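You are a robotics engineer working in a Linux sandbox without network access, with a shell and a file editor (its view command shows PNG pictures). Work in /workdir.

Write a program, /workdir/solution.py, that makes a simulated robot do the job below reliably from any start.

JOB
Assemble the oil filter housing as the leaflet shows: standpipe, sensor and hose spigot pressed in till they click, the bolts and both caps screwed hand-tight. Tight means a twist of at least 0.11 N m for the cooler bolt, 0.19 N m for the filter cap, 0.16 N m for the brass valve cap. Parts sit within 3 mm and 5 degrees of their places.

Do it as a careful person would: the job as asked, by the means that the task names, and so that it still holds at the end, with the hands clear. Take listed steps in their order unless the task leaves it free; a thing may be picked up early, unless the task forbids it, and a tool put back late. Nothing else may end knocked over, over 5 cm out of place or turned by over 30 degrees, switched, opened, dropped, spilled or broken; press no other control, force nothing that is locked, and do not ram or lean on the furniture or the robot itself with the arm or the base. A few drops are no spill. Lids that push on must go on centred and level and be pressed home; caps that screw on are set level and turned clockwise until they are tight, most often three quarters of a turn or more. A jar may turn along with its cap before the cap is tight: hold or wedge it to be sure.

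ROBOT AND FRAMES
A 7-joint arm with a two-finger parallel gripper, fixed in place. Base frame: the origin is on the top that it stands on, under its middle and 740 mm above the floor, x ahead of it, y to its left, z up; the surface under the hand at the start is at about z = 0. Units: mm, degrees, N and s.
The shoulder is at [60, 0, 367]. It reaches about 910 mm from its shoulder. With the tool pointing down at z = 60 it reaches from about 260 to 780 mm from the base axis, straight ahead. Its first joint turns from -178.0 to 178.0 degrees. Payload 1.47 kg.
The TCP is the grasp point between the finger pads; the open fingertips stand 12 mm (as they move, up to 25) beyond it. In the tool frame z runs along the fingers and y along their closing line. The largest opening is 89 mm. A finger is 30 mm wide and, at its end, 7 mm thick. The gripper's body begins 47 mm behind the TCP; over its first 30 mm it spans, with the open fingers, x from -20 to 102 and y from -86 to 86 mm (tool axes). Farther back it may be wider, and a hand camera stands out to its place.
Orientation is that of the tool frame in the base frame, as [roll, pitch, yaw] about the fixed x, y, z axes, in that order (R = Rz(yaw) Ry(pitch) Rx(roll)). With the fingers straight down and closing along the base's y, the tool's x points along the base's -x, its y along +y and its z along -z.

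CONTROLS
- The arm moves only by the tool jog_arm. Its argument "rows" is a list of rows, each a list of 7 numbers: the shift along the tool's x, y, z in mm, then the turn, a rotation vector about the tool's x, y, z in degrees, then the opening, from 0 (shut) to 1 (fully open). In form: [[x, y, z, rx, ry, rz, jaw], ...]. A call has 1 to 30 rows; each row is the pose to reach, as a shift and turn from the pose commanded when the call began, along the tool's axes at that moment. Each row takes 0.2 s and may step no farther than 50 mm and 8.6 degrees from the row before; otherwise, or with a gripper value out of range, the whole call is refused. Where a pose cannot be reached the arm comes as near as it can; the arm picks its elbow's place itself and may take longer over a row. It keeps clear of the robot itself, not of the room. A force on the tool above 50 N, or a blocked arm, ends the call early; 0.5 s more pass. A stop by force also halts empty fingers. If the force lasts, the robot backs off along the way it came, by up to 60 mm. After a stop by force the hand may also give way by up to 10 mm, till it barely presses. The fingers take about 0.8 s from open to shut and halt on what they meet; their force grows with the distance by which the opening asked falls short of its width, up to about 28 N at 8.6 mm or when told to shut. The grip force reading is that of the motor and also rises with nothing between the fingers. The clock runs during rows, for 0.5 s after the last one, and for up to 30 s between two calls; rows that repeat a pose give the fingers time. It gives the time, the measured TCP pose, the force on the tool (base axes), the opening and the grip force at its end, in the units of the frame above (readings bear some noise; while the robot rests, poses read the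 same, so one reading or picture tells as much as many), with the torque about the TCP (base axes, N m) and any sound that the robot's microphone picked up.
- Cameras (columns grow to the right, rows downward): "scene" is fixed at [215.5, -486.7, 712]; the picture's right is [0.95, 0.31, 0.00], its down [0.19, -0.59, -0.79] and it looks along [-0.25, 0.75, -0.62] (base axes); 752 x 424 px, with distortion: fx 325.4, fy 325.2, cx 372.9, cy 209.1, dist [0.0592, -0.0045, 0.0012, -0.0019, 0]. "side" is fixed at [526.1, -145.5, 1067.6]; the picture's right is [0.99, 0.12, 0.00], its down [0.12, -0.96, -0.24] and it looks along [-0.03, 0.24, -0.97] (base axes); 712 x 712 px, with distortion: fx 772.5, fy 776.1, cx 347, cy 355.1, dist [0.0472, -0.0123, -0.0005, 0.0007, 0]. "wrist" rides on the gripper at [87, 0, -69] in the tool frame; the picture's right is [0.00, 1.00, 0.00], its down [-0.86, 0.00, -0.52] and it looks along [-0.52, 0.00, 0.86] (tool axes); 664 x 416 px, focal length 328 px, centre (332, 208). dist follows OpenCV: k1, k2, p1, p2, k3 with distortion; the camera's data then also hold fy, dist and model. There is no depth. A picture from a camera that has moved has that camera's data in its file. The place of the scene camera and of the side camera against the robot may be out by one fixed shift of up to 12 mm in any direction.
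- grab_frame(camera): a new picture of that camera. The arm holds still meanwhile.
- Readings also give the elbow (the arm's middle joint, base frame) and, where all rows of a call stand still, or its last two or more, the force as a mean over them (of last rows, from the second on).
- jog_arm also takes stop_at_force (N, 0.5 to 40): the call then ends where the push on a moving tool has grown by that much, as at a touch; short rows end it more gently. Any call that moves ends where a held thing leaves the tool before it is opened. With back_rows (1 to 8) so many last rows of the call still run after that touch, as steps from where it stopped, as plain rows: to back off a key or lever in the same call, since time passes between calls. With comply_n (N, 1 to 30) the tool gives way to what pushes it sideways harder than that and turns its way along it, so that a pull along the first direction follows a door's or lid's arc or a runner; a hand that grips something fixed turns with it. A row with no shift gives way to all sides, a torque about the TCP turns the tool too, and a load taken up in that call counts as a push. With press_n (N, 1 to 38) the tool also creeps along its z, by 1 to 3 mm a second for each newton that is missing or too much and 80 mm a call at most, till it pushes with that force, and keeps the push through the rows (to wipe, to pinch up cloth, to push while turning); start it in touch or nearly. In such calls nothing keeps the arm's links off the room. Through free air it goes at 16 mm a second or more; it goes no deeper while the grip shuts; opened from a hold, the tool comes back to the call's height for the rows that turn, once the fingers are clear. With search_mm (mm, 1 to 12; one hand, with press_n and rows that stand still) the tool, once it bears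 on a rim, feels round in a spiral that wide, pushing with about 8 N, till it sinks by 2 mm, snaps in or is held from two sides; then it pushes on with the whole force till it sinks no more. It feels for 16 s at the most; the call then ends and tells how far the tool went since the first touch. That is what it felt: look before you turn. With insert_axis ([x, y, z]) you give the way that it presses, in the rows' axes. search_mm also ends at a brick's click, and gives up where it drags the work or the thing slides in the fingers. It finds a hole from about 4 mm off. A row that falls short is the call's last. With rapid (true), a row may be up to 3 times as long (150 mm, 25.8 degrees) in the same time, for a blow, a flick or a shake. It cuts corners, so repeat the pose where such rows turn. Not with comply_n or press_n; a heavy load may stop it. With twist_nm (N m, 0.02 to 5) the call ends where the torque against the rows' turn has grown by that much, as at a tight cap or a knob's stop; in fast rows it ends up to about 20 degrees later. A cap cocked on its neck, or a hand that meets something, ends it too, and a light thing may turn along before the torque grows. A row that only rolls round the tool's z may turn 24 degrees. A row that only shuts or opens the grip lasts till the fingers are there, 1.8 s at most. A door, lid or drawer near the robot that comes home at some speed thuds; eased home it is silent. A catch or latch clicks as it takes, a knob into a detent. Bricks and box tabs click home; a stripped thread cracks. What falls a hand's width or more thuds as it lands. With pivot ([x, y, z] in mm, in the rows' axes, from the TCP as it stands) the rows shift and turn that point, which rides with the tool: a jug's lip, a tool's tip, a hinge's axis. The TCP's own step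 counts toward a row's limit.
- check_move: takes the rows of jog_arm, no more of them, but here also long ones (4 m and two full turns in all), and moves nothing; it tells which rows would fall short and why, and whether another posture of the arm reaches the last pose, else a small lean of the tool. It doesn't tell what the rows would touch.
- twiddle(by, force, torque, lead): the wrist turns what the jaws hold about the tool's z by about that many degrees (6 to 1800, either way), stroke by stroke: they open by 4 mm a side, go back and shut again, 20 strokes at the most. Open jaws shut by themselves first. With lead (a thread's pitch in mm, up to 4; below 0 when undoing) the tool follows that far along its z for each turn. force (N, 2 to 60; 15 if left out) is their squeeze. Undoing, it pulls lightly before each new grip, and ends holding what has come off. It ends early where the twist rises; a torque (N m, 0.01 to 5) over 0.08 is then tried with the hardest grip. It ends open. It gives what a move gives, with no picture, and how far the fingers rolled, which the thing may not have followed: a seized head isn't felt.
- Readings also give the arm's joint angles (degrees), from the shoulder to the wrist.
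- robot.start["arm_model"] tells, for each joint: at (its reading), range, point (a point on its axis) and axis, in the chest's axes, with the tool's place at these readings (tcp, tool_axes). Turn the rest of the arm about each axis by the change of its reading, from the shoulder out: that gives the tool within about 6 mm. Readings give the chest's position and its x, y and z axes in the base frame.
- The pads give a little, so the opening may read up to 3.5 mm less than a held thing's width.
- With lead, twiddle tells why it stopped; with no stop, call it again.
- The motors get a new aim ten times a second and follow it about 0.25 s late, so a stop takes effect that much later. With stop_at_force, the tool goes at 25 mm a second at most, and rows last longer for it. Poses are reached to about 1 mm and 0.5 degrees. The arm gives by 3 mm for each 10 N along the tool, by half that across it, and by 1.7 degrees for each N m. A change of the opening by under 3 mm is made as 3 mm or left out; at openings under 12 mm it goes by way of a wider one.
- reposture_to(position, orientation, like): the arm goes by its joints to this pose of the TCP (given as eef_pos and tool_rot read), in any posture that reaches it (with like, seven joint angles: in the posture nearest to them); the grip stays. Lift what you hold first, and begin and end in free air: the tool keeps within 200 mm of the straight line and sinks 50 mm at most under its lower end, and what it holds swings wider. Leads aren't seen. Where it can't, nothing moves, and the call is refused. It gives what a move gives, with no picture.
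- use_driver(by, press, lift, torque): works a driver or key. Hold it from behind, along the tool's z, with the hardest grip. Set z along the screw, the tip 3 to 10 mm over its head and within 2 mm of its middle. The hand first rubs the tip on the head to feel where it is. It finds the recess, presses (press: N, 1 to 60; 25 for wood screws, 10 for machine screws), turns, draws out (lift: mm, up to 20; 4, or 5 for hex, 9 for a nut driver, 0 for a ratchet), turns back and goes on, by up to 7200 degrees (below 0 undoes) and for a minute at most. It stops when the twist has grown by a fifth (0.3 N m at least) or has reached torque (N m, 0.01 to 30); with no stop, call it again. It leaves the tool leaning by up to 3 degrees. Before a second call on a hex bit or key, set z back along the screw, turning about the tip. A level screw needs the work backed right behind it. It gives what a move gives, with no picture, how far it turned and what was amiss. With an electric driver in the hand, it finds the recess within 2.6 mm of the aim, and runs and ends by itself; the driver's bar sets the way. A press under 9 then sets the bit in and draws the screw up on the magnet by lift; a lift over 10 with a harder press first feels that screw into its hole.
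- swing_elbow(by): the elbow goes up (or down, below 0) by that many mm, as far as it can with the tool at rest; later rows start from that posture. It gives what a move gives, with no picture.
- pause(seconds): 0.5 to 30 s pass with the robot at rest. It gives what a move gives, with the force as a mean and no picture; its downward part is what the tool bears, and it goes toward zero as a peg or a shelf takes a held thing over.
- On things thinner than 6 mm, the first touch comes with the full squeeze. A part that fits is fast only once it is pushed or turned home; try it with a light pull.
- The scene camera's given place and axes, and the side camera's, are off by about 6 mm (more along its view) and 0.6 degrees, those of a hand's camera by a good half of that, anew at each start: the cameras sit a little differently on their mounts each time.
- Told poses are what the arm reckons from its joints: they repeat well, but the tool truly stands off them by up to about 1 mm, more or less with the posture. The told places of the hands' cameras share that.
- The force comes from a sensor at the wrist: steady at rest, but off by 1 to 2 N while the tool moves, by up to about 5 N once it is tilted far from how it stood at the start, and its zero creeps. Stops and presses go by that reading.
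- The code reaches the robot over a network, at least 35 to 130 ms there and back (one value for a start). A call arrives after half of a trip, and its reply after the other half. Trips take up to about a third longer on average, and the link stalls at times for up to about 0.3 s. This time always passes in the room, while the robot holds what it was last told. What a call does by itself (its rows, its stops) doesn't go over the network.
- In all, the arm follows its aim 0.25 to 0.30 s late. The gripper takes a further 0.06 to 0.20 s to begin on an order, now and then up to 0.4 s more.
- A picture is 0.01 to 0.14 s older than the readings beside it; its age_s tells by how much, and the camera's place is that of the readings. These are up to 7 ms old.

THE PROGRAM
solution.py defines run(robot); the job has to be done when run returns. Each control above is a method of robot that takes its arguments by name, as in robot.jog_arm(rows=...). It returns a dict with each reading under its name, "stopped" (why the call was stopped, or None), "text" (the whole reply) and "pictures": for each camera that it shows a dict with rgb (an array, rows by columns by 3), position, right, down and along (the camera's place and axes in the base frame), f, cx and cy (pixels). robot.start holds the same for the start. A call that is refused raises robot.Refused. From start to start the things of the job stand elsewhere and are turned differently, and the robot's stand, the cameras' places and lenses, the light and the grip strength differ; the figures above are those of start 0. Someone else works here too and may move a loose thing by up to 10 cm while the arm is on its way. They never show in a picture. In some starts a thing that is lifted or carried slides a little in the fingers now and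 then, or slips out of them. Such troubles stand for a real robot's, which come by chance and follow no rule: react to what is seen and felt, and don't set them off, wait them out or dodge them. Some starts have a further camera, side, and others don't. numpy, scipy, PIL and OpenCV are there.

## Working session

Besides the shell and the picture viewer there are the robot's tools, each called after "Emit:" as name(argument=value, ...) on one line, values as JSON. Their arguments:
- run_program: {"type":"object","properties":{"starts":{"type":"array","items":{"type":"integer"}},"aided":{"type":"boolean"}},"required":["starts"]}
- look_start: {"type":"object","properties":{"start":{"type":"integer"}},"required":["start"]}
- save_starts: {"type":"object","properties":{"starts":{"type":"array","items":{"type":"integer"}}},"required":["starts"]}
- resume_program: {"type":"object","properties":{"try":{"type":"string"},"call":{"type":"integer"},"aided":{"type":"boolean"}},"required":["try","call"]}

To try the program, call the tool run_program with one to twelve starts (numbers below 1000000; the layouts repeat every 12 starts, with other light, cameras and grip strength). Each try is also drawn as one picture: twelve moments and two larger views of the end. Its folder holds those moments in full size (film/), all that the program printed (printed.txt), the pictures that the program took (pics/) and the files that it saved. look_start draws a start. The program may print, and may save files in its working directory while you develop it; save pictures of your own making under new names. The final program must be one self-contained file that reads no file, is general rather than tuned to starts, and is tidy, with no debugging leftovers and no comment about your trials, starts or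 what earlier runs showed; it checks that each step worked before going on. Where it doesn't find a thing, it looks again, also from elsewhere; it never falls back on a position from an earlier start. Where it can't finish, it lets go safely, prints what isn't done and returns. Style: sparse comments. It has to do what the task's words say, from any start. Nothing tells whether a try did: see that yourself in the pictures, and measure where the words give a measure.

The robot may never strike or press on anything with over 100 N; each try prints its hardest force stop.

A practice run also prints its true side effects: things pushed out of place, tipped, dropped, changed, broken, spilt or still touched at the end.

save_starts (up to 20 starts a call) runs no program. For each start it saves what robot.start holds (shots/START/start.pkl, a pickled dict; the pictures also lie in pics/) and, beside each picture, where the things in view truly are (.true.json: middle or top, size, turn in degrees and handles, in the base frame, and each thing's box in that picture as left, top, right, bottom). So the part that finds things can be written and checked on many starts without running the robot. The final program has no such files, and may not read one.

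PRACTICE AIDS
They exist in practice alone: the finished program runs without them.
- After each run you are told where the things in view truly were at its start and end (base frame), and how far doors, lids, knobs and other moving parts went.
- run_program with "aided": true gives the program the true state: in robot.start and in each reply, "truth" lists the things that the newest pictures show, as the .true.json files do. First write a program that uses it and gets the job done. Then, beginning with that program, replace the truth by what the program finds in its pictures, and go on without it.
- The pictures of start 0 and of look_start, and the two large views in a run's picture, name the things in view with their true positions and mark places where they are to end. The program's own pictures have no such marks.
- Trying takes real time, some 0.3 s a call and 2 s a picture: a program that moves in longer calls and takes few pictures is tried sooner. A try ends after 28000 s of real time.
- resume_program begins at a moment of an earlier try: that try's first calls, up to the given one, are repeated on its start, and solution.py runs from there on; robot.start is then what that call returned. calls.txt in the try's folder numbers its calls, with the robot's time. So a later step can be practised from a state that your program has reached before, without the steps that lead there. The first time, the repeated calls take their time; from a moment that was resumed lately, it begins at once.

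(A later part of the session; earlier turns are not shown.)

```bash
cd /workdir && cat src/e_parts.py
```

```text
# ---------------------------------------------------------------- finding the parts

# The map in which a part stands out, up to each height along its axis.
LOOKS = {
    "orange seal": [(14, "orange")], "green seal": [(14, "green")], "spring": [(19, "blue")],
    "piston": [(28, "light?")], "brass cap": [(44, "yellow")], "filter": [(72, "dark")], "filter cap": [(80, "dark?")],
    "bolt": [(30, "dark?")], "spigot": [(48, "dark?")], "standpipe": [(84, "light")],
    "sensor": [(14.3, "yellow"), (23.8, "light?"), (42, "purple")],
}

# Bands seen across a part: height along the axis, radius, map, and the way along the axis in which it falls.
BANDS = {
    "sensor": [(23.8, 9.1, "purple", -1)],
    "spigot": [(5.6, 7.9, "orange", -1), (8.4, 7.9, "orange", 1)],
}

# The spot by which a part is first noticed: map, radius, height along the axis, least contrast.
SIGNS = {
    "cooler": ("light", 30, 40, 0.12), "filter cap": ("dark", 30, 40, 0.08), "filter": ("yellow", 22, 40, 0.05),
    "standpipe": ("light", 11, 42, 0.1), "brass cap": ("yellow", 13, 22, 0.08), "sensor": ("purple", 9, 33, 0.06),
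    "orange seal": ("orange", 10, 10, 0.08), "green seal": ("green", 9, 10, 0.06), "spring": ("blue", 7, 12, 0.06),
    "spigot": ("dark", 10, 26, 0.07), "piston": ("grey", 7, 20, 0.04), "bolt": ("dark", 7, 19, 0.035),
}

# How far the axis points up when a part lies on its side.
LYING = {"bolt": 0, "sensor": -6.8, "spigot": -7, "standpipe": -4.3, "filter cap": -4, "piston": 0, "spring": 0,
         "brass cap": -2, "filter": 0, "orange seal": 0, "green seal": 0}
USUALLY_LYING = ("bolt", "sensor", "spigot", "standpipe", "filter cap")
REVERSIBLE = ("orange seal", "green seal", "spring", "filter")
FAINT = {"light": 0.014, "dark": 0.014, "blue": 0.08, "grey": 0.015}
FILTER_BORE = 10.7


def look_at(kind, height):
    return next((look for top, look in LOOKS[kind] if height <= top), LOOKS[kind][-1][1])


@functools.lru_cache(maxsize=None)
def round_outline(kind, rise, distance):
    """The outline of a round part for an eye in its x-z plane, that far and that high from its middle."""
    profile = np.array(PROFILES[kind], float)
    size = np.hypot(profile[-1, 0], 2 * profile[:, 1].max())
    eye = heading(0, rise) * distance + UP * profile[-1, 0] / 2
    spacing, off = np.sqrt(size) / 3.6, eye[0] + 1e-6
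    rows = []
    for (s0, r0), (s1, r1) in zip(profile, profile[1:]):
        cosine = (r0 + (r1 - r0) / max(s1 - s0, 1e-6) * (eye[2] - s0)) / off
        count = int((s1 - s0) / spacing)
        for side in (-1, 1) if count and abs(cosine) < 1 else ():
            out = heading(side * np.degrees(np.arccos(cosine)))
            a, b = out * r0 + UP * s0, out * r1 + UP * s1
            rows += [(a + t * (b - a), unit(b - a), out, (s0 + s1) / 2) for t in (np.arange(count) + 0.5) / count]
    for i, (s, r) in enumerate(profile):
        upper = i == len(profile) - 1 or (i > 0 and profile[i + 1, 1] < r)
        if upper or i == 0 or profile[i - 1, 1] < r:
            way = 1 if upper else -1
            rows += [(out * r + UP * s, np.cross(UP, out), out + way * UP, s - way * 0.1)
                     for out in ring(int(2 * np.pi * r / spacing / 1.3))]
    points, tangents, outward, heights = (np.array(a) for a in zip(*rows))
    sight = unit(points - eye)
    normals = unit(np.cross(tangents, sight))
    normals *= np.sign((normals * outward).sum(1))[:, None]
    ray = (points + normals * 0.7)[:, None] + sight[:, None] * np.linspace(-size, size, 121)[:, None] * 0.7
    inside = np.hypot(ray[..., 0], ray[..., 1]) < np.interp(ray[..., 2], *profile.T, left=-1, right=-1)
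    keep = ~inside.any(1) & (np.abs((tangents * sight).sum(1)) < 0.93)
    outline = Outline(points, tangents, normals, [look_at(kind, s) for s in heights]).only(keep)
    for s, r, look, way in BANDS.get(kind, ()):
        out = np.array([heading(a) for a in np.linspace(-50, 50, 9)])
        if abs(eye[2] - s) < off:
            outline += Outline(out * r + UP * s, np.cross(UP, out), way * UP, look)
    if kind == "filter" and abs(eye[2] - 36) > 36 + off / 3:
        outline += circle(UP * (72 if eye[2] > 36 else 0), FILTER_BORE, "dark?", 16)
    return outline


def cooler_outline(eye):
    holes = [circle((x, y, FLANGE), 4.6, "dark", 12) for x, y, _ in HOLES["bolt"]]
    (a, b), (c, d) = COOLER_PLATE, COOLER_BLOCK
    rims = [rectangle((-a, -b), (a, b), FLANGE, "light"), rectangle((-c, -d), (c, d), COOLER_TOP, "light")]
    outline = join(holes + rims)
    return outline.only(~hidden(outline.points, eye, Part("cooler", (0, 0, 0), np.eye(3)).solids()[1:]))


def outline_of(kind):
    def outline_for(view, pos, R):
        eye = (view.eye - pos) @ R
        if kind == "cooler":
            return cooler_outline(eye)
        eye = eye - UP * PROFILES[kind][-1][0] / 2
        o = round_outline(kind, 3 * round(30 - angle(eye, UP) / 3), 1.15 ** round(np.log(norm(eye)) / np.log(1.15)))
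        if kind == "piston" and R[2, 2] > 0.9 and abs(pos[2] - RACK_TOP) < 9:
            # Its polished side mirrors the wood; only the shoulder and the stub stand out.
            o = o.only(o.points[:, 2] > 20.5) + circle(UP * 20, 7, "grey")
            o = Outline(o.points, o.tangents, o.outward, "grey").only((o.points[:, 0] > -5.5) | (o.points[:, 2] > 20.5))
        T = about(UP, yaw_of(eye)).T
        return Outline(o.points @ T, o.tangents @ T, o.outward @ T, o.looks)
    return outline_for


def resting(kind, point, height, R, floor):
    """The part on a floor, with the place at that height along its axis over the point."""
    drop = 0.0
    if kind != "cooler":
        drop = min(s * R[2, 2] - r * np.sqrt(max(0.0, 1 - R[2, 2] ** 2)) for s, r in PROFILES[kind])
    pos = point - R[:, 2] * height
    return Part(kind, (pos[0], pos[1], floor - drop), R)


def settled(part):
    """The part as it comes to rest when it is let go on the bench."""
    if part.lying:
        R = frame(heading(yaw_of(part.axis), LYING[part.kind]), UP)
    else:
        R = swing(part.axis, UP * np.sign(part.axis[2])) @ part.R
    return resting(part.kind, part.middle, part.length / 2, R, 0)


def attitudes(kind, unusual):
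    """The ways in which a part may be turned."""
    if kind == "cooler":
        return [turn(UP * yaw) for yaw in range(0, 180, 6)]
    step = 15 if PROFILES[kind][-1][0] < 45 else 10
    lying = [frame(heading(yaw, LYING[kind]), UP) for yaw in range(0, 360, step)]
    if unusual:
        return lying + [np.eye(3)] + [turn(EX * 180)] * (kind not in REVERSIBLE)
    return lying if kind in USUALLY_LYING else [np.eye(3)]


def slopes(view, look, scale):
    """The directions in which a map falls, shortened where it falls little."""
    image = blur(view.map(look), 0.8 * scale) - blur(view.map(look), 3.5 * scale)
    x, y = (cv2.Sobel(image, cv2.CV_32F, *order, scale=-scale / 8) for order in ((1, 0), (0, 1)))
    size = np.sqrt(x * x + y * y + FAINT.get(look, 0.03) ** 2)
    return cv2.merge([x / size, y / size])


def agreement(view, outline, pixels, normals, scale):
    """How well the picture falls along each normal at the pixels, from 0 to 1."""
    out = np.zeros(pixels.shape[:-1], np.float32)
    u, v = np.moveaxis(np.clip(pixels.round().astype(int), 0, view.size - 1), -1, 0)
    for look in set(outline.looks):
        i = outline.looks == look
        g = slopes(view, look.rstrip("?"), scale)[v[..., i], u[..., i]]
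        along = (g * normals[i]).sum(-1)
        value = along * along / (norm(g) + 1e-6)
        out[..., i] = np.where(along > 0, value, value * 0.75 * look.endswith("?"))
    return out


def search(view, part, reach, solids):
    """The part shifted to where its outline best matches the picture, with that match as its score."""
    full = outline_of(part.kind)(view, part.pos, part.R)
    outline = visible(view, full, part.pos, part.R, solids)
    if len(outline) < max(8, 0.4 * len(full)):
        return part
    scale = 1 if part.length < 60 and part.radius < 20 else 2
    step = max(1.3 * scale * norm(part.pos - view.eye) / view.focal[0], reach / 12)
    shifts = level_grid((-reach, -reach), (reach + step / 2, reach + step / 2), step, 0).reshape(-1, 3)
    pixels, normals = outline.seen(view, part.pos, part.R)
    moves = view.project(part.middle + shifts) - view.project(part.middle)
    score = agreement(view, outline, pixels + moves[:, None], normals, scale).sum(1)
    score /= len(outline) * 0.75 + len(full) * 0.25
    found = part.moved(part.pos + shifts[score.argmax()], part.R)
    found.score = float(score.max())
    return found


def rating(view, part, solids):
    """How well a picture bears a part out, and the share of its outline that the picture shows."""
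    full = outline_of(part.kind)(view, part.pos, part.R)
    outline = visible(view, full, part.pos, part.R, solids)
    if len(outline) < 8:
        return 0.0, 0.0
    pixels, normals = outline.seen(view, part.pos, part.R)
    near = pixels + np.array([-1.0, 0.0, 1.0])[:, None, None] * normals
    agrees = agreement(view, outline, near, normals, 1).max(0)
    score = agrees.mean()
    if part.kind == "bolt":
        # A dark strip matches a bolt's sides too, but not all round, and as well when shifted.
        along = view.project(part.middle + part.axis) - view.project(part.middle)
        shifted = np.mean([agreement(view, outline, near + along * s, normals, 1).max(0) for s in (-14, -9, 9, 14)])
        x, y = unit(along)
        sides = np.maximum(0, normals @ np.array([(x, -x, y, -y), (y, -y, -x, x)])) ** 2
        score = np.prod((agrees @ sides + score / 2) / (sides.sum(0) + 0.5)) ** 0.25 - 0.35 * (shifted - 0.47)
    return float(score), len(outline) / len(full)


def refine(views, part, solids, lift=1.0, pitch=0.1, widths=(4, 2.5, 1.5, 1.2)):
    """Fit a part's pose to pictures; lift and pitch tell how far its height and slope may be off."""
    middle = part.middle
    level = np.cross(UP, part.axis)
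    level = unit(level) if norm(level) > 0.3 else EX
    upright = abs(part.axis[2]) > 0.95

    def pose_of(x):
        R = turn(UP * x[3]) @ turn(level * x[4] + np.cross(UP, level) * x[5]) @ part.R
        return middle + x[:3] - R[:, 2] * part.length / 2, R

    spread = (4, 4, 0.02, 8, pitch, pitch) if upright else (4, 4, lift, 8, pitch, 0.01)
    if part.kind == "cooler" and angle(part.axis, UP) > 0.6:
        spread = (4, 4, 4, 8, 5, 5)
    x = fit_outline(views, outline_of(part.kind), pose_of, spread, widths, solids)
    found = part.moved(*pose_of(x))
    rated = np.array([rating(v, found, solids) for v in views])
    found.score = float(rated[:, 0] @ rated[:, 1] / max(rated[:, 1].sum(), 0.7))
    return found


def tumbled(views, part, solids):
    """The best fit to pictures from several sides, whichever way the part is turned."""
    tried = []
    for rise, yaw in itertools.product(range(0 if part.kind in REVERSIBLE else -66, 67, 22), range(0, 360, 30)):
        guess = part.posed(part.middle, frame(heading(yaw, rise), UP))
        found = [search(view, guess, 8, solids) for view in views]
        across = np.array([np.eye(3) - np.outer(*[unit(p.middle - v.eye)] * 2) for p, v in zip(found, views)])
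        pull = sum(a @ (p.middle - part.middle) for a, p in zip(across, found))
        shift = np.linalg.solve(across.sum(0) + 0.01 * np.eye(3), pull)
        tried.append((sum(p.score for p in found), guess.moved(guess.pos + shift, guess.R)))
    best = [refine(views, guess, solids, 3, 15) for _, guess in sorted(tried, key=lambda t: -t[0])[:5]]
    return max(best, key=lambda p: p.score)


def blobs(image, sigma, hollows=0.0):
    """How much an image bulges at each pixel; hollows count by that share."""
    image = blur(image, sigma)
    xx, yy, xy = (cv2.Sobel(image, cv2.CV_32F, *order) * sigma ** 2 / 2 for order in ((2, 0), (0, 2), (1, 1)))
    return np.sqrt(np.maximum(0, xx * yy - xy * xy)) * np.where(xx < 0, 1.0, hollows)


def leaning_coolers(view, centre, reach):
    """Poses of the cooler, however it leans, from any three dark spots that may be its holes."""
    strength = np.maximum(*(blobs(view.map("dark"), sigma) for sigma in (2.6, 4.0))) * view.free
    v, u = np.nonzero((strength >= cv2.dilate(strength, np.ones((11, 11)))) & (strength > 0.15))
    rays = ((np.column_stack([u, v]) - view.centre) / view.focal)[np.argsort(-strength[v, u])[:22]]
    holes = np.array([(x, y, 0.0) for x, y, _ in HOLES["bolt"][:3]])
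    poses = []
    for three in itertools.permutations(rays, 3):
        for spin, shift in zip(*cv2.solveP3P(holes, np.array(three), np.eye(3), None, cv2.SOLVEPNP_AP3P)[1:]):
            pos = view.eye + view.axes @ shift[:, 0]
            if 4 < pos[2] < 110 and norm((pos - centre)[:2]) < reach + 40 and shift[2, 0] > 0:
                R = view.axes @ cv2.Rodrigues(spin)[0]
                R = R if R[:, 2] @ (view.eye - pos) > 0 else R @ turn(EX * 180)
                if R[2, 2] > 0.3:
                    poses.append((pos - R[:, 2] * FLANGE, R))
    if not poses:
        return []
    pos, R = (np.array(a) for a in zip(*poses))
    outline = cooler_outline(UP * 1e3)
    inner, outer = (view.project((outline.points + s * outline.outward) @ np.swapaxes(R, 1, 2) + pos[:, None])
                    for s in (-3, 3))
    a, b = (cv2.remap(view.map("light"), p.astype(np.float32), None, cv2.INTER_LINEAR) for p in (inner, outer))
    falls = np.tanh((a - b) / 0.15) * np.where(outline.looks == "dark", -0.5, 1) * view.shows(inner) * view.shows(outer)
    return [Part("cooler", pos[i], R[i]) for i in np.argsort(-falls.sum(1))[:4]]


def notice(view, kind, world, centre, reach, floors, most):
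    """The strongest spots of a part's look within reach of a point, as points on their floors."""
    look, radius, _, least = SIGNS[kind]
    height = {"cooler": 40, "filter": 40, "filter cap": 32}.get(kind, 10)
    solids, found = world.solids(), []
    for floor in floors:
        middle = centre if floor == 0 else world.rack.at([81, 78, 0]) if floor == RACK_TOP else world.housing.origin
        span = reach if floor == 0 else 170
        grid = level_grid(middle - span - 40, middle + span + 40, radius / 3, floor + height)
        image, seen = view.flatten(view.map(look), grid)
        strength = blobs(image, 2.4, 0.6 * (kind == "bolt")) * seen
        peak = (strength >= cv2.dilate(strength, np.ones((7, 7)))) & (strength > least)
        points, strength = grid[peak], strength[peak]
        keep = (norm((points - centre)[:, :2]) < reach) & (norm(points - view.eye) < 500)
        points, strength = points[keep], strength[keep]
        if not len(points):
            continue
        keep = clearance(points, 0.0, solids) > min(radius * 0.4, height - 9)
        keep &= ~hidden(points + UP * 4, view.eye, solids)
        for point, value in zip(points[keep], strength[keep]):
            under = world.floor(point)
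            if abs(under - floor) < 2 or (under, floor) == (LEDGE, 0):
                found.append((value, np.array([point[0], point[1], under])))
    return [point for _, point in sorted(found, key=lambda f: -f[0])[:most]]


def candidates(view, kind, world, centre, reach, unusual=False):
    """The likeliest poses of a kind of part in one picture, best first."""
    height = SIGNS[kind][2]
    solids, out = world.solids(), []
    floors = (0, RACK_TOP, DECK) if unusual else (0, RACK_TOP) if kind in RACK_SEATS else (0,)
    if unusual and world.fitted("cooler"):
        floors += (DECK + FLANGE, DECK + COOLER_TOP)
    for point in notice(view, kind, world, centre, reach, floors, 14 if kind == "bolt" else 5):
        near = [s for s in solids if s.distance(point + UP * 10) < 130]
        span = {"standpipe": 38, "spigot": 14, "cooler": 50, "filter cap": 26, "filter": 26}.get(kind, 10)
        tried = []
        for R in attitudes(kind, unusual):
            floor = point[2] - 5 * (point[2] == RACK_TOP and kind in ("piston", "spring") and R[2, 2] > 0.9)
            tried.append(search(view, resting(kind, point, height, R, floor), span, ()))
        best = max(tried, key=lambda p: p.score)
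        if best.score > 0.3:
            out.append(refine([view], best, near, widths=(3, 2, 1.5)))
    if unusual and kind == "cooler":
        out += [refine([view], p, (), widths=(7, 4, 2.5, 1.5)) for p in leaning_coolers(view, centre, reach)]
    return sorted(out, key=lambda p: -p.score)
```

```bash
cd /workdir && cat src/b_world.py
```

```text
# ---------------------------------------------------------------- the things of the job

DECK = 43.7
LEDGE = 8.0
RACK_TOP = 26.0
FLANGE = 9.0
BORE = np.array([-145.0, 0.0])
BOSS = np.array([-89.0, -68.0])
BOSS_TOP = 53.0
RIM = 74.6

# Holes in the housing's frame: x, y and radius.
HOLES = {
    "orange seal": [(-32, -20, 11.4), (32, 20, 11.4)],
    "green seal": [(32, -20, 9.4), (-32, 20, 9.4)],
    "bolt": [(-66, 28, 4.4), (66, 28, 4.4), (-66, -28, 4.4), (66, -28, 4.4)],
    "sensor": [(-19, -68, 6.4)],
    "spigot": [(43, -68, 8.4)],
}

# Heights for each part: its foot when let go and when home, the mouth that it enters, and the rim
# that the fingers stay above; last, how far short of its rest it may be let go.
HEIGHTS = {
    "orange seal": (41, 38, DECK, DECK, 1), "green seal": (41, 38, DECK, DECK, 1),
    "cooler": (DECK, DECK, 52, 53, 0), "bolt": (44, 36, 53, 53, 3),
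    "sensor": (31, 29.5, DECK, DECK, 5), "spigot": (32.5, 31, DECK, DECK, 5), "standpipe": (35.2, 34, RIM, RIM, 2),
    "piston": (44, 44, BOSS_TOP, BOSS_TOP, 0), "spring": (64, 64, 72, 64, 2), "brass cap": (50, 44, 83, BOSS_TOP, 0),
    "filter": (48, 48, 118, RIM, 0), "filter cap": (73, 64, 120, RIM, 0),
}
SEALS = ("orange seal", "green seal")
PLACES = {**HOLES, "cooler": [(0, 0)], "standpipe": [BORE], "filter": [BORE], "filter cap": [BORE],
          "piston": [BOSS], "spring": [BOSS], "brass cap": [BOSS]}

# Level places on the housing's deck.
SPARE = [(12, -73), (67, 0), (0, 29), (-53, -73)]

# Where things stand in the rack's frame: x, y and the height of their foot.
RACK_SEATS = {
    "orange seal": [(0, 0, 26), (54, 0, 26)],
    "green seal": [(108, 0, 26), (162, 0, 26)],
    "piston": [(0, 104, 21)],
    "spring": [(162, 104, 21)],
    "brass cap": [(108, 156, 26)],
}

# Outlines of the round parts from foot to top: height along the axis, radius.
PROFILES = {
    "orange seal": [(0, 10.5), (14, 10.5)],
    "green seal": [(0, 8.5), (14, 8.5)],
    "bolt": [(0, 2.7), (1, 3.7), (18.8, 3.7), (18.8, 8.2), (20, 8.2), (20, 7.6), (30, 7.2)],
    "sensor": [(0, 4.3), (1.2, 5.4), (14.3, 5.4), (14.3, 11), (23.8, 11), (23.8, 9.1), (42, 8.5)],
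    "spigot": [(0, 6.2), (1, 7.3), (13.7, 7.6), (13.7, 12.8), (17, 12.8), (17, 9), (48, 9)],
    "standpipe": [(0, 5.5), (1.2, 6.9), (10, 7), (10, 15), (14.3, 15), (14.3, 10.1), (75, 10.1), (84, 6.3)],
    "piston": [(0, 7), (20, 7), (20, 3.5), (28, 3.2)],
    "spring": [(0, 6.4), (19, 6.4)],
    "brass cap": [(0, 14.5), (11, 14.5), (11, 13), (44, 13)],
    "filter": [(0, 23.5), (72, 23.5)],
    "filter cap": [(0, 28.3), (10.5, 28.3), (10.5, 32.5), (14.7, 32.5), (14.7, 29.6), (63.3, 28.8), (67.3, 23.6),
                   (67.3, 17.5), (80, 17.3)],
}
COOLER_PLATE = (78, 40)
COOLER_BLOCK = (37, 28.5)
COOLER_TOP = 47.0
LEAFLET = (420, 320)
LEAFLET_LEAN = 20.0


class Solid:
    """A box whose edges along its z are rounded; with full rounding, a cylinder."""

    def __init__(self, centre, R, half, corner=0.0):
        self.centre, self.R = np.asarray(centre, float), R
        self.half, self.corner = np.asarray(half, float), corner
        self.reach = np.abs(R) @ self.half

    def distance(self, points):
        d = np.abs((points - self.centre) @ self.R) - self.half
        x, y, z = d[..., 0] + self.corner, d[..., 1] + self.corner, d[..., 2]
        side = np.hypot(np.maximum(x, 0), np.maximum(y, 0)) + np.minimum(np.maximum(x, y), 0) - self.corner
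        return np.hypot(np.maximum(side, 0), np.maximum(z, 0)) + np.minimum(np.maximum(side, z), 0)


def block(place, low, high, corner=0.0):
    low, high = np.array(low, float), np.array(high, float)
    return Solid(place.at((low + high) / 2), place.R, (high - low) / 2, corner)


def pillar(place, xy, radius, low, high):
    return Solid(place.at([xy[0], xy[1], (low + high) / 2]), place.R, (radius, radius, (high - low) / 2), radius)


def clearance(points, radii, solids, limit=30.0):
    """How far each ball stands off the solids and the bench, up to the limit."""
    flat = points.reshape(-1, 3)
    radii = np.broadcast_to(radii, points.shape[:-1]).ravel()
    out = np.minimum(limit, flat[:, 2] - radii)
    span = radii + limit
    low, high = (flat - span[:, None]).min(0), (flat + span[:, None]).max(0)
    x, y, z = flat.T.copy()
    for s in solids:
        if (s.centre - s.reach > high).any() or (s.centre + s.reach < low).any():
            continue
        i = np.flatnonzero(np.abs(z - s.centre[2]) < span + s.reach[2])
        i = i[(np.abs(x[i] - s.centre[0]) < span[i] + s.reach[0]) & (np.abs(y[i] - s.centre[1]) < span[i] + s.reach[1])]
        if len(i):
            out[i] = np.minimum(out[i], s.distance(flat[i]) - radii[i])
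    return out.reshape(points.shape[:-1])


def hidden(points, eye, solids, start=2.0):
    """Which points the solids hide from the eye."""
    flat = points.reshape(-1, 3)
    out = np.zeros(len(flat), bool)
    for s in solids:
        o, d = (flat - s.centre) @ s.R, (eye - flat) @ s.R
        length = norm(d)
        d = d / length[:, None] + 1e-9
        a, b = (-s.half - o) / d, (s.half - o) / d
        near, far = np.maximum(np.minimum(a, b).max(1), start), np.minimum(np.maximum(a, b).min(1), length)
        i = np.flatnonzero((near < far) & ~out)
        if len(i):
            t = near[i, None] + (far - near)[i, None] * np.linspace(0.04, 0.96, 9)
            out[i] = s.distance(flat[i, None] + t[..., None] * (d[i] @ s.R.T)[:, None]).min(1) < -0.3
    return out.reshape(points.shape[:-1])


class Part:
    """A part with the middle of its foot at pos; the z of R points to its top."""

    def __init__(self, kind, pos, R):
        self.kind, self.pos, self.R = kind, np.array(pos, float), R
        self.fitted = False
        self.score = 0.0
        self.views = []
        self.inspected = self.stray = False
        self.misses = self.setbacks = 0

    @property
    def axis(self):
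        return self.R[:, 2]

    @property
    def lying(self):
        return abs(self.axis[2]) < 0.7 and self.kind != "cooler"

    @property
    def length(self):
        return COOLER_TOP if self.kind == "cooler" else PROFILES[self.kind][-1][0]

    @property
    def radius(self):
        return 85.0 if self.kind == "cooler" else max(r for _, r in PROFILES[self.kind])

    @property
    def middle(self):
        return self.pos + self.axis * self.length / 2

    def moved(self, pos, R):
        return Part(self.kind, pos, R)

    def posed(self, middle, R):
        return Part(self.kind, middle - R[:, 2] * self.length / 2, R)

    def solids(self):
        if self.kind == "cooler":
            return [Solid(self.pos + self.axis * FLANGE / 2, self.R, (*COOLER_PLATE, FLANGE / 2), 9),
                    Solid(self.middle, self.R, (*COOLER_BLOCK, COOLER_TOP / 2), 9)]
        out = []
        for (s0, r0), (s1, r1) in zip(PROFILES[self.kind], PROFILES[self.kind][1:]):
            if s1 > s0:
                r = (r0 + r1) / 2
                out.append(Solid(self.pos + self.axis * (s0 + s1) / 2, self.R, (r, r, (s1 - s0) / 2), r))
        return out

    def balls(self):
        """Balls that stand for the part while it is carried: x, y, z, radius in its own frame."""
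        if self.kind == "cooler":
            return np.array([(x, y, 4.5, 4.5) for x in np.linspace(-74, 74, 11) for y in np.linspace(-36, 36, 6)])
        out = []
        for s in Part(self.kind, (0, 0, 0), np.eye(3)).solids():
            r, z, h = s.half[0], s.centre[2], s.half[2]
            size = min(r, h, 6.0)
            for level in np.linspace(z - h + size, z + h - size, int(np.ceil(h / size / 1.5))):
                around = ring(10 if r > 12 else 6) * (r - size) if r > size + 0.5 else np.zeros((1, 3))
                out += [(x, y, level, size) for x, y, _ in around]
        return np.array(out)


class Seat:
    """Where a part is to stand."""

    def __init__(self, kind, place, xy, heights):
        rest, _, self.mouth, self.rim, self.least = heights
        self.part = Part(kind, place.at((xy[0], xy[1], rest)), place.R)
        self.round = kind != "cooler"

    def holds(self, part):
        off = part.pos - self.part.pos
        return part.axis[2] > 0.9 and norm(off[:2]) < 4 and abs(off[2]) < 12


BASE = Place((0, 0), 0)
STAND = [
    block(BASE, (-138, -128, 68), (140, 216, 101)),
    pillar(BASE, (0, 0), 128, 0, 70),
    pillar(BASE, (-92, 172), 29, 100, 1400),
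    pillar(BASE, (-92, 172), 44, 100, 118),
]
COLUMN = pillar(BASE, (60, 0), 52, 100, 330)
HEADROOM = 76.0
BLANKET = block(BASE, (-2000, -2000, -10), (2000, 2000, HEADROOM))


class World:
    """What is known of the bench."""

    def __init__(self):
        self.housing = self.rack = self.leaflet = None
        self.parts = []

    def changed(self, gone, added=()):
        """A copy without some parts and with others."""
        world = copy.copy(self)
        world.parts = [p for p in self.parts if p not in gone] + list(added)
        return world

    def loose(self, kind):
        return [p for p in self.parts if p.kind == kind and not p.fitted]

    def fitted(self, kind):
        return [p for p in self.parts if p.kind == kind and p.fitted]

    def open_seats(self, kind):
        seats = [Seat(kind, self.housing, xy, HEIGHTS[kind]) for xy in PLACES[kind]]
        return [seat for seat in seats if not any(map(seat.holds, self.fitted(kind)))]

    def stands(self, kind):
        """Free places, on the deck or else on the cooler, where a part can be stood."""
        if self.fitted("cooler"):
            top = DECK + COOLER_TOP
            return [Seat(kind, self.housing, (0, 0), (top, top, 0, top, 0))]
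        seats = [Seat(kind, self.housing, xy, (DECK, DECK, 0, DECK, 0)) for xy in SPARE]
        return [seat for seat in seats if all(norm(p.middle - seat.part.middle) > 28 for p in self.parts)]

    def housing_solids(self, cup=True):
        h = self.housing
        out = [block(h, (-203, -98, 0), (97, 58, LEDGE), 6),
               block(h, (-124, -42, 0), (81, 42, DECK), 10),
               block(h, (-108, -89, 0), (63, -20, DECK), 12),
               pillar(h, BORE, 39, 0, DECK),
               pillar(h, BOSS, 10.5, DECK, BOSS_TOP)]
        out += [pillar(h, xy, 5.5, LEDGE, 12) for xy in itertools.product((-193, 87), (-88, 48))]
        return out + [pillar(h, BORE, 33.5, DECK, RIM)] * cup

    def room(self):
        out = list(STAND)
        if self.housing is None:
            return out
        out.append(block(self.housing, (-2000, 440, -100), (2000, 900, 2000)))
        if self.leaflet is None:
            return out + [block(self.housing, (-400, 130, 0), (260, 440, 150)),
                          block(self.housing, (-400, 180, 0), (260, 440, 310))]
        R = self.leaflet.R @ turn(-EX * LEAFLET_LEAN)
        w, h = LEAFLET[0] / 2 + 5, LEAFLET[1] / 2
        return out + [Solid(self.leaflet.origin + R @ (0, 6, h), R, (w, 10, h + 4)),
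                      block(self.leaflet, (-w, 55, 0), (w, 215, 150))]

    def solids(self, without=(), cup=True):
        out = self.room()
        if self.housing is not None:
            out += self.housing_solids(cup)
        if self.rack is not None:
            out.append(block(self.rack, (-27, -27, 0), (189, 183, RACK_TOP), 3))
        for part in self.parts:
            if part not in without:
                out += part.solids()
        return out

    def floor(self, point):
        """The height of the fixed surface under a point."""
        tops = [0.0]
        fixed = self.housing_solids(False)[:4] + [block(self.rack, (-27, -27, 0), (189, 183, RACK_TOP))]
        for s in fixed + [s for cooler in self.fitted("cooler") for s in cooler.solids()]:
            if s.distance(np.array([point[0], point[1], s.centre[2]])) < 0:
                tops.append(s.centre[2] + s.half[2])
        return max(tops)
```

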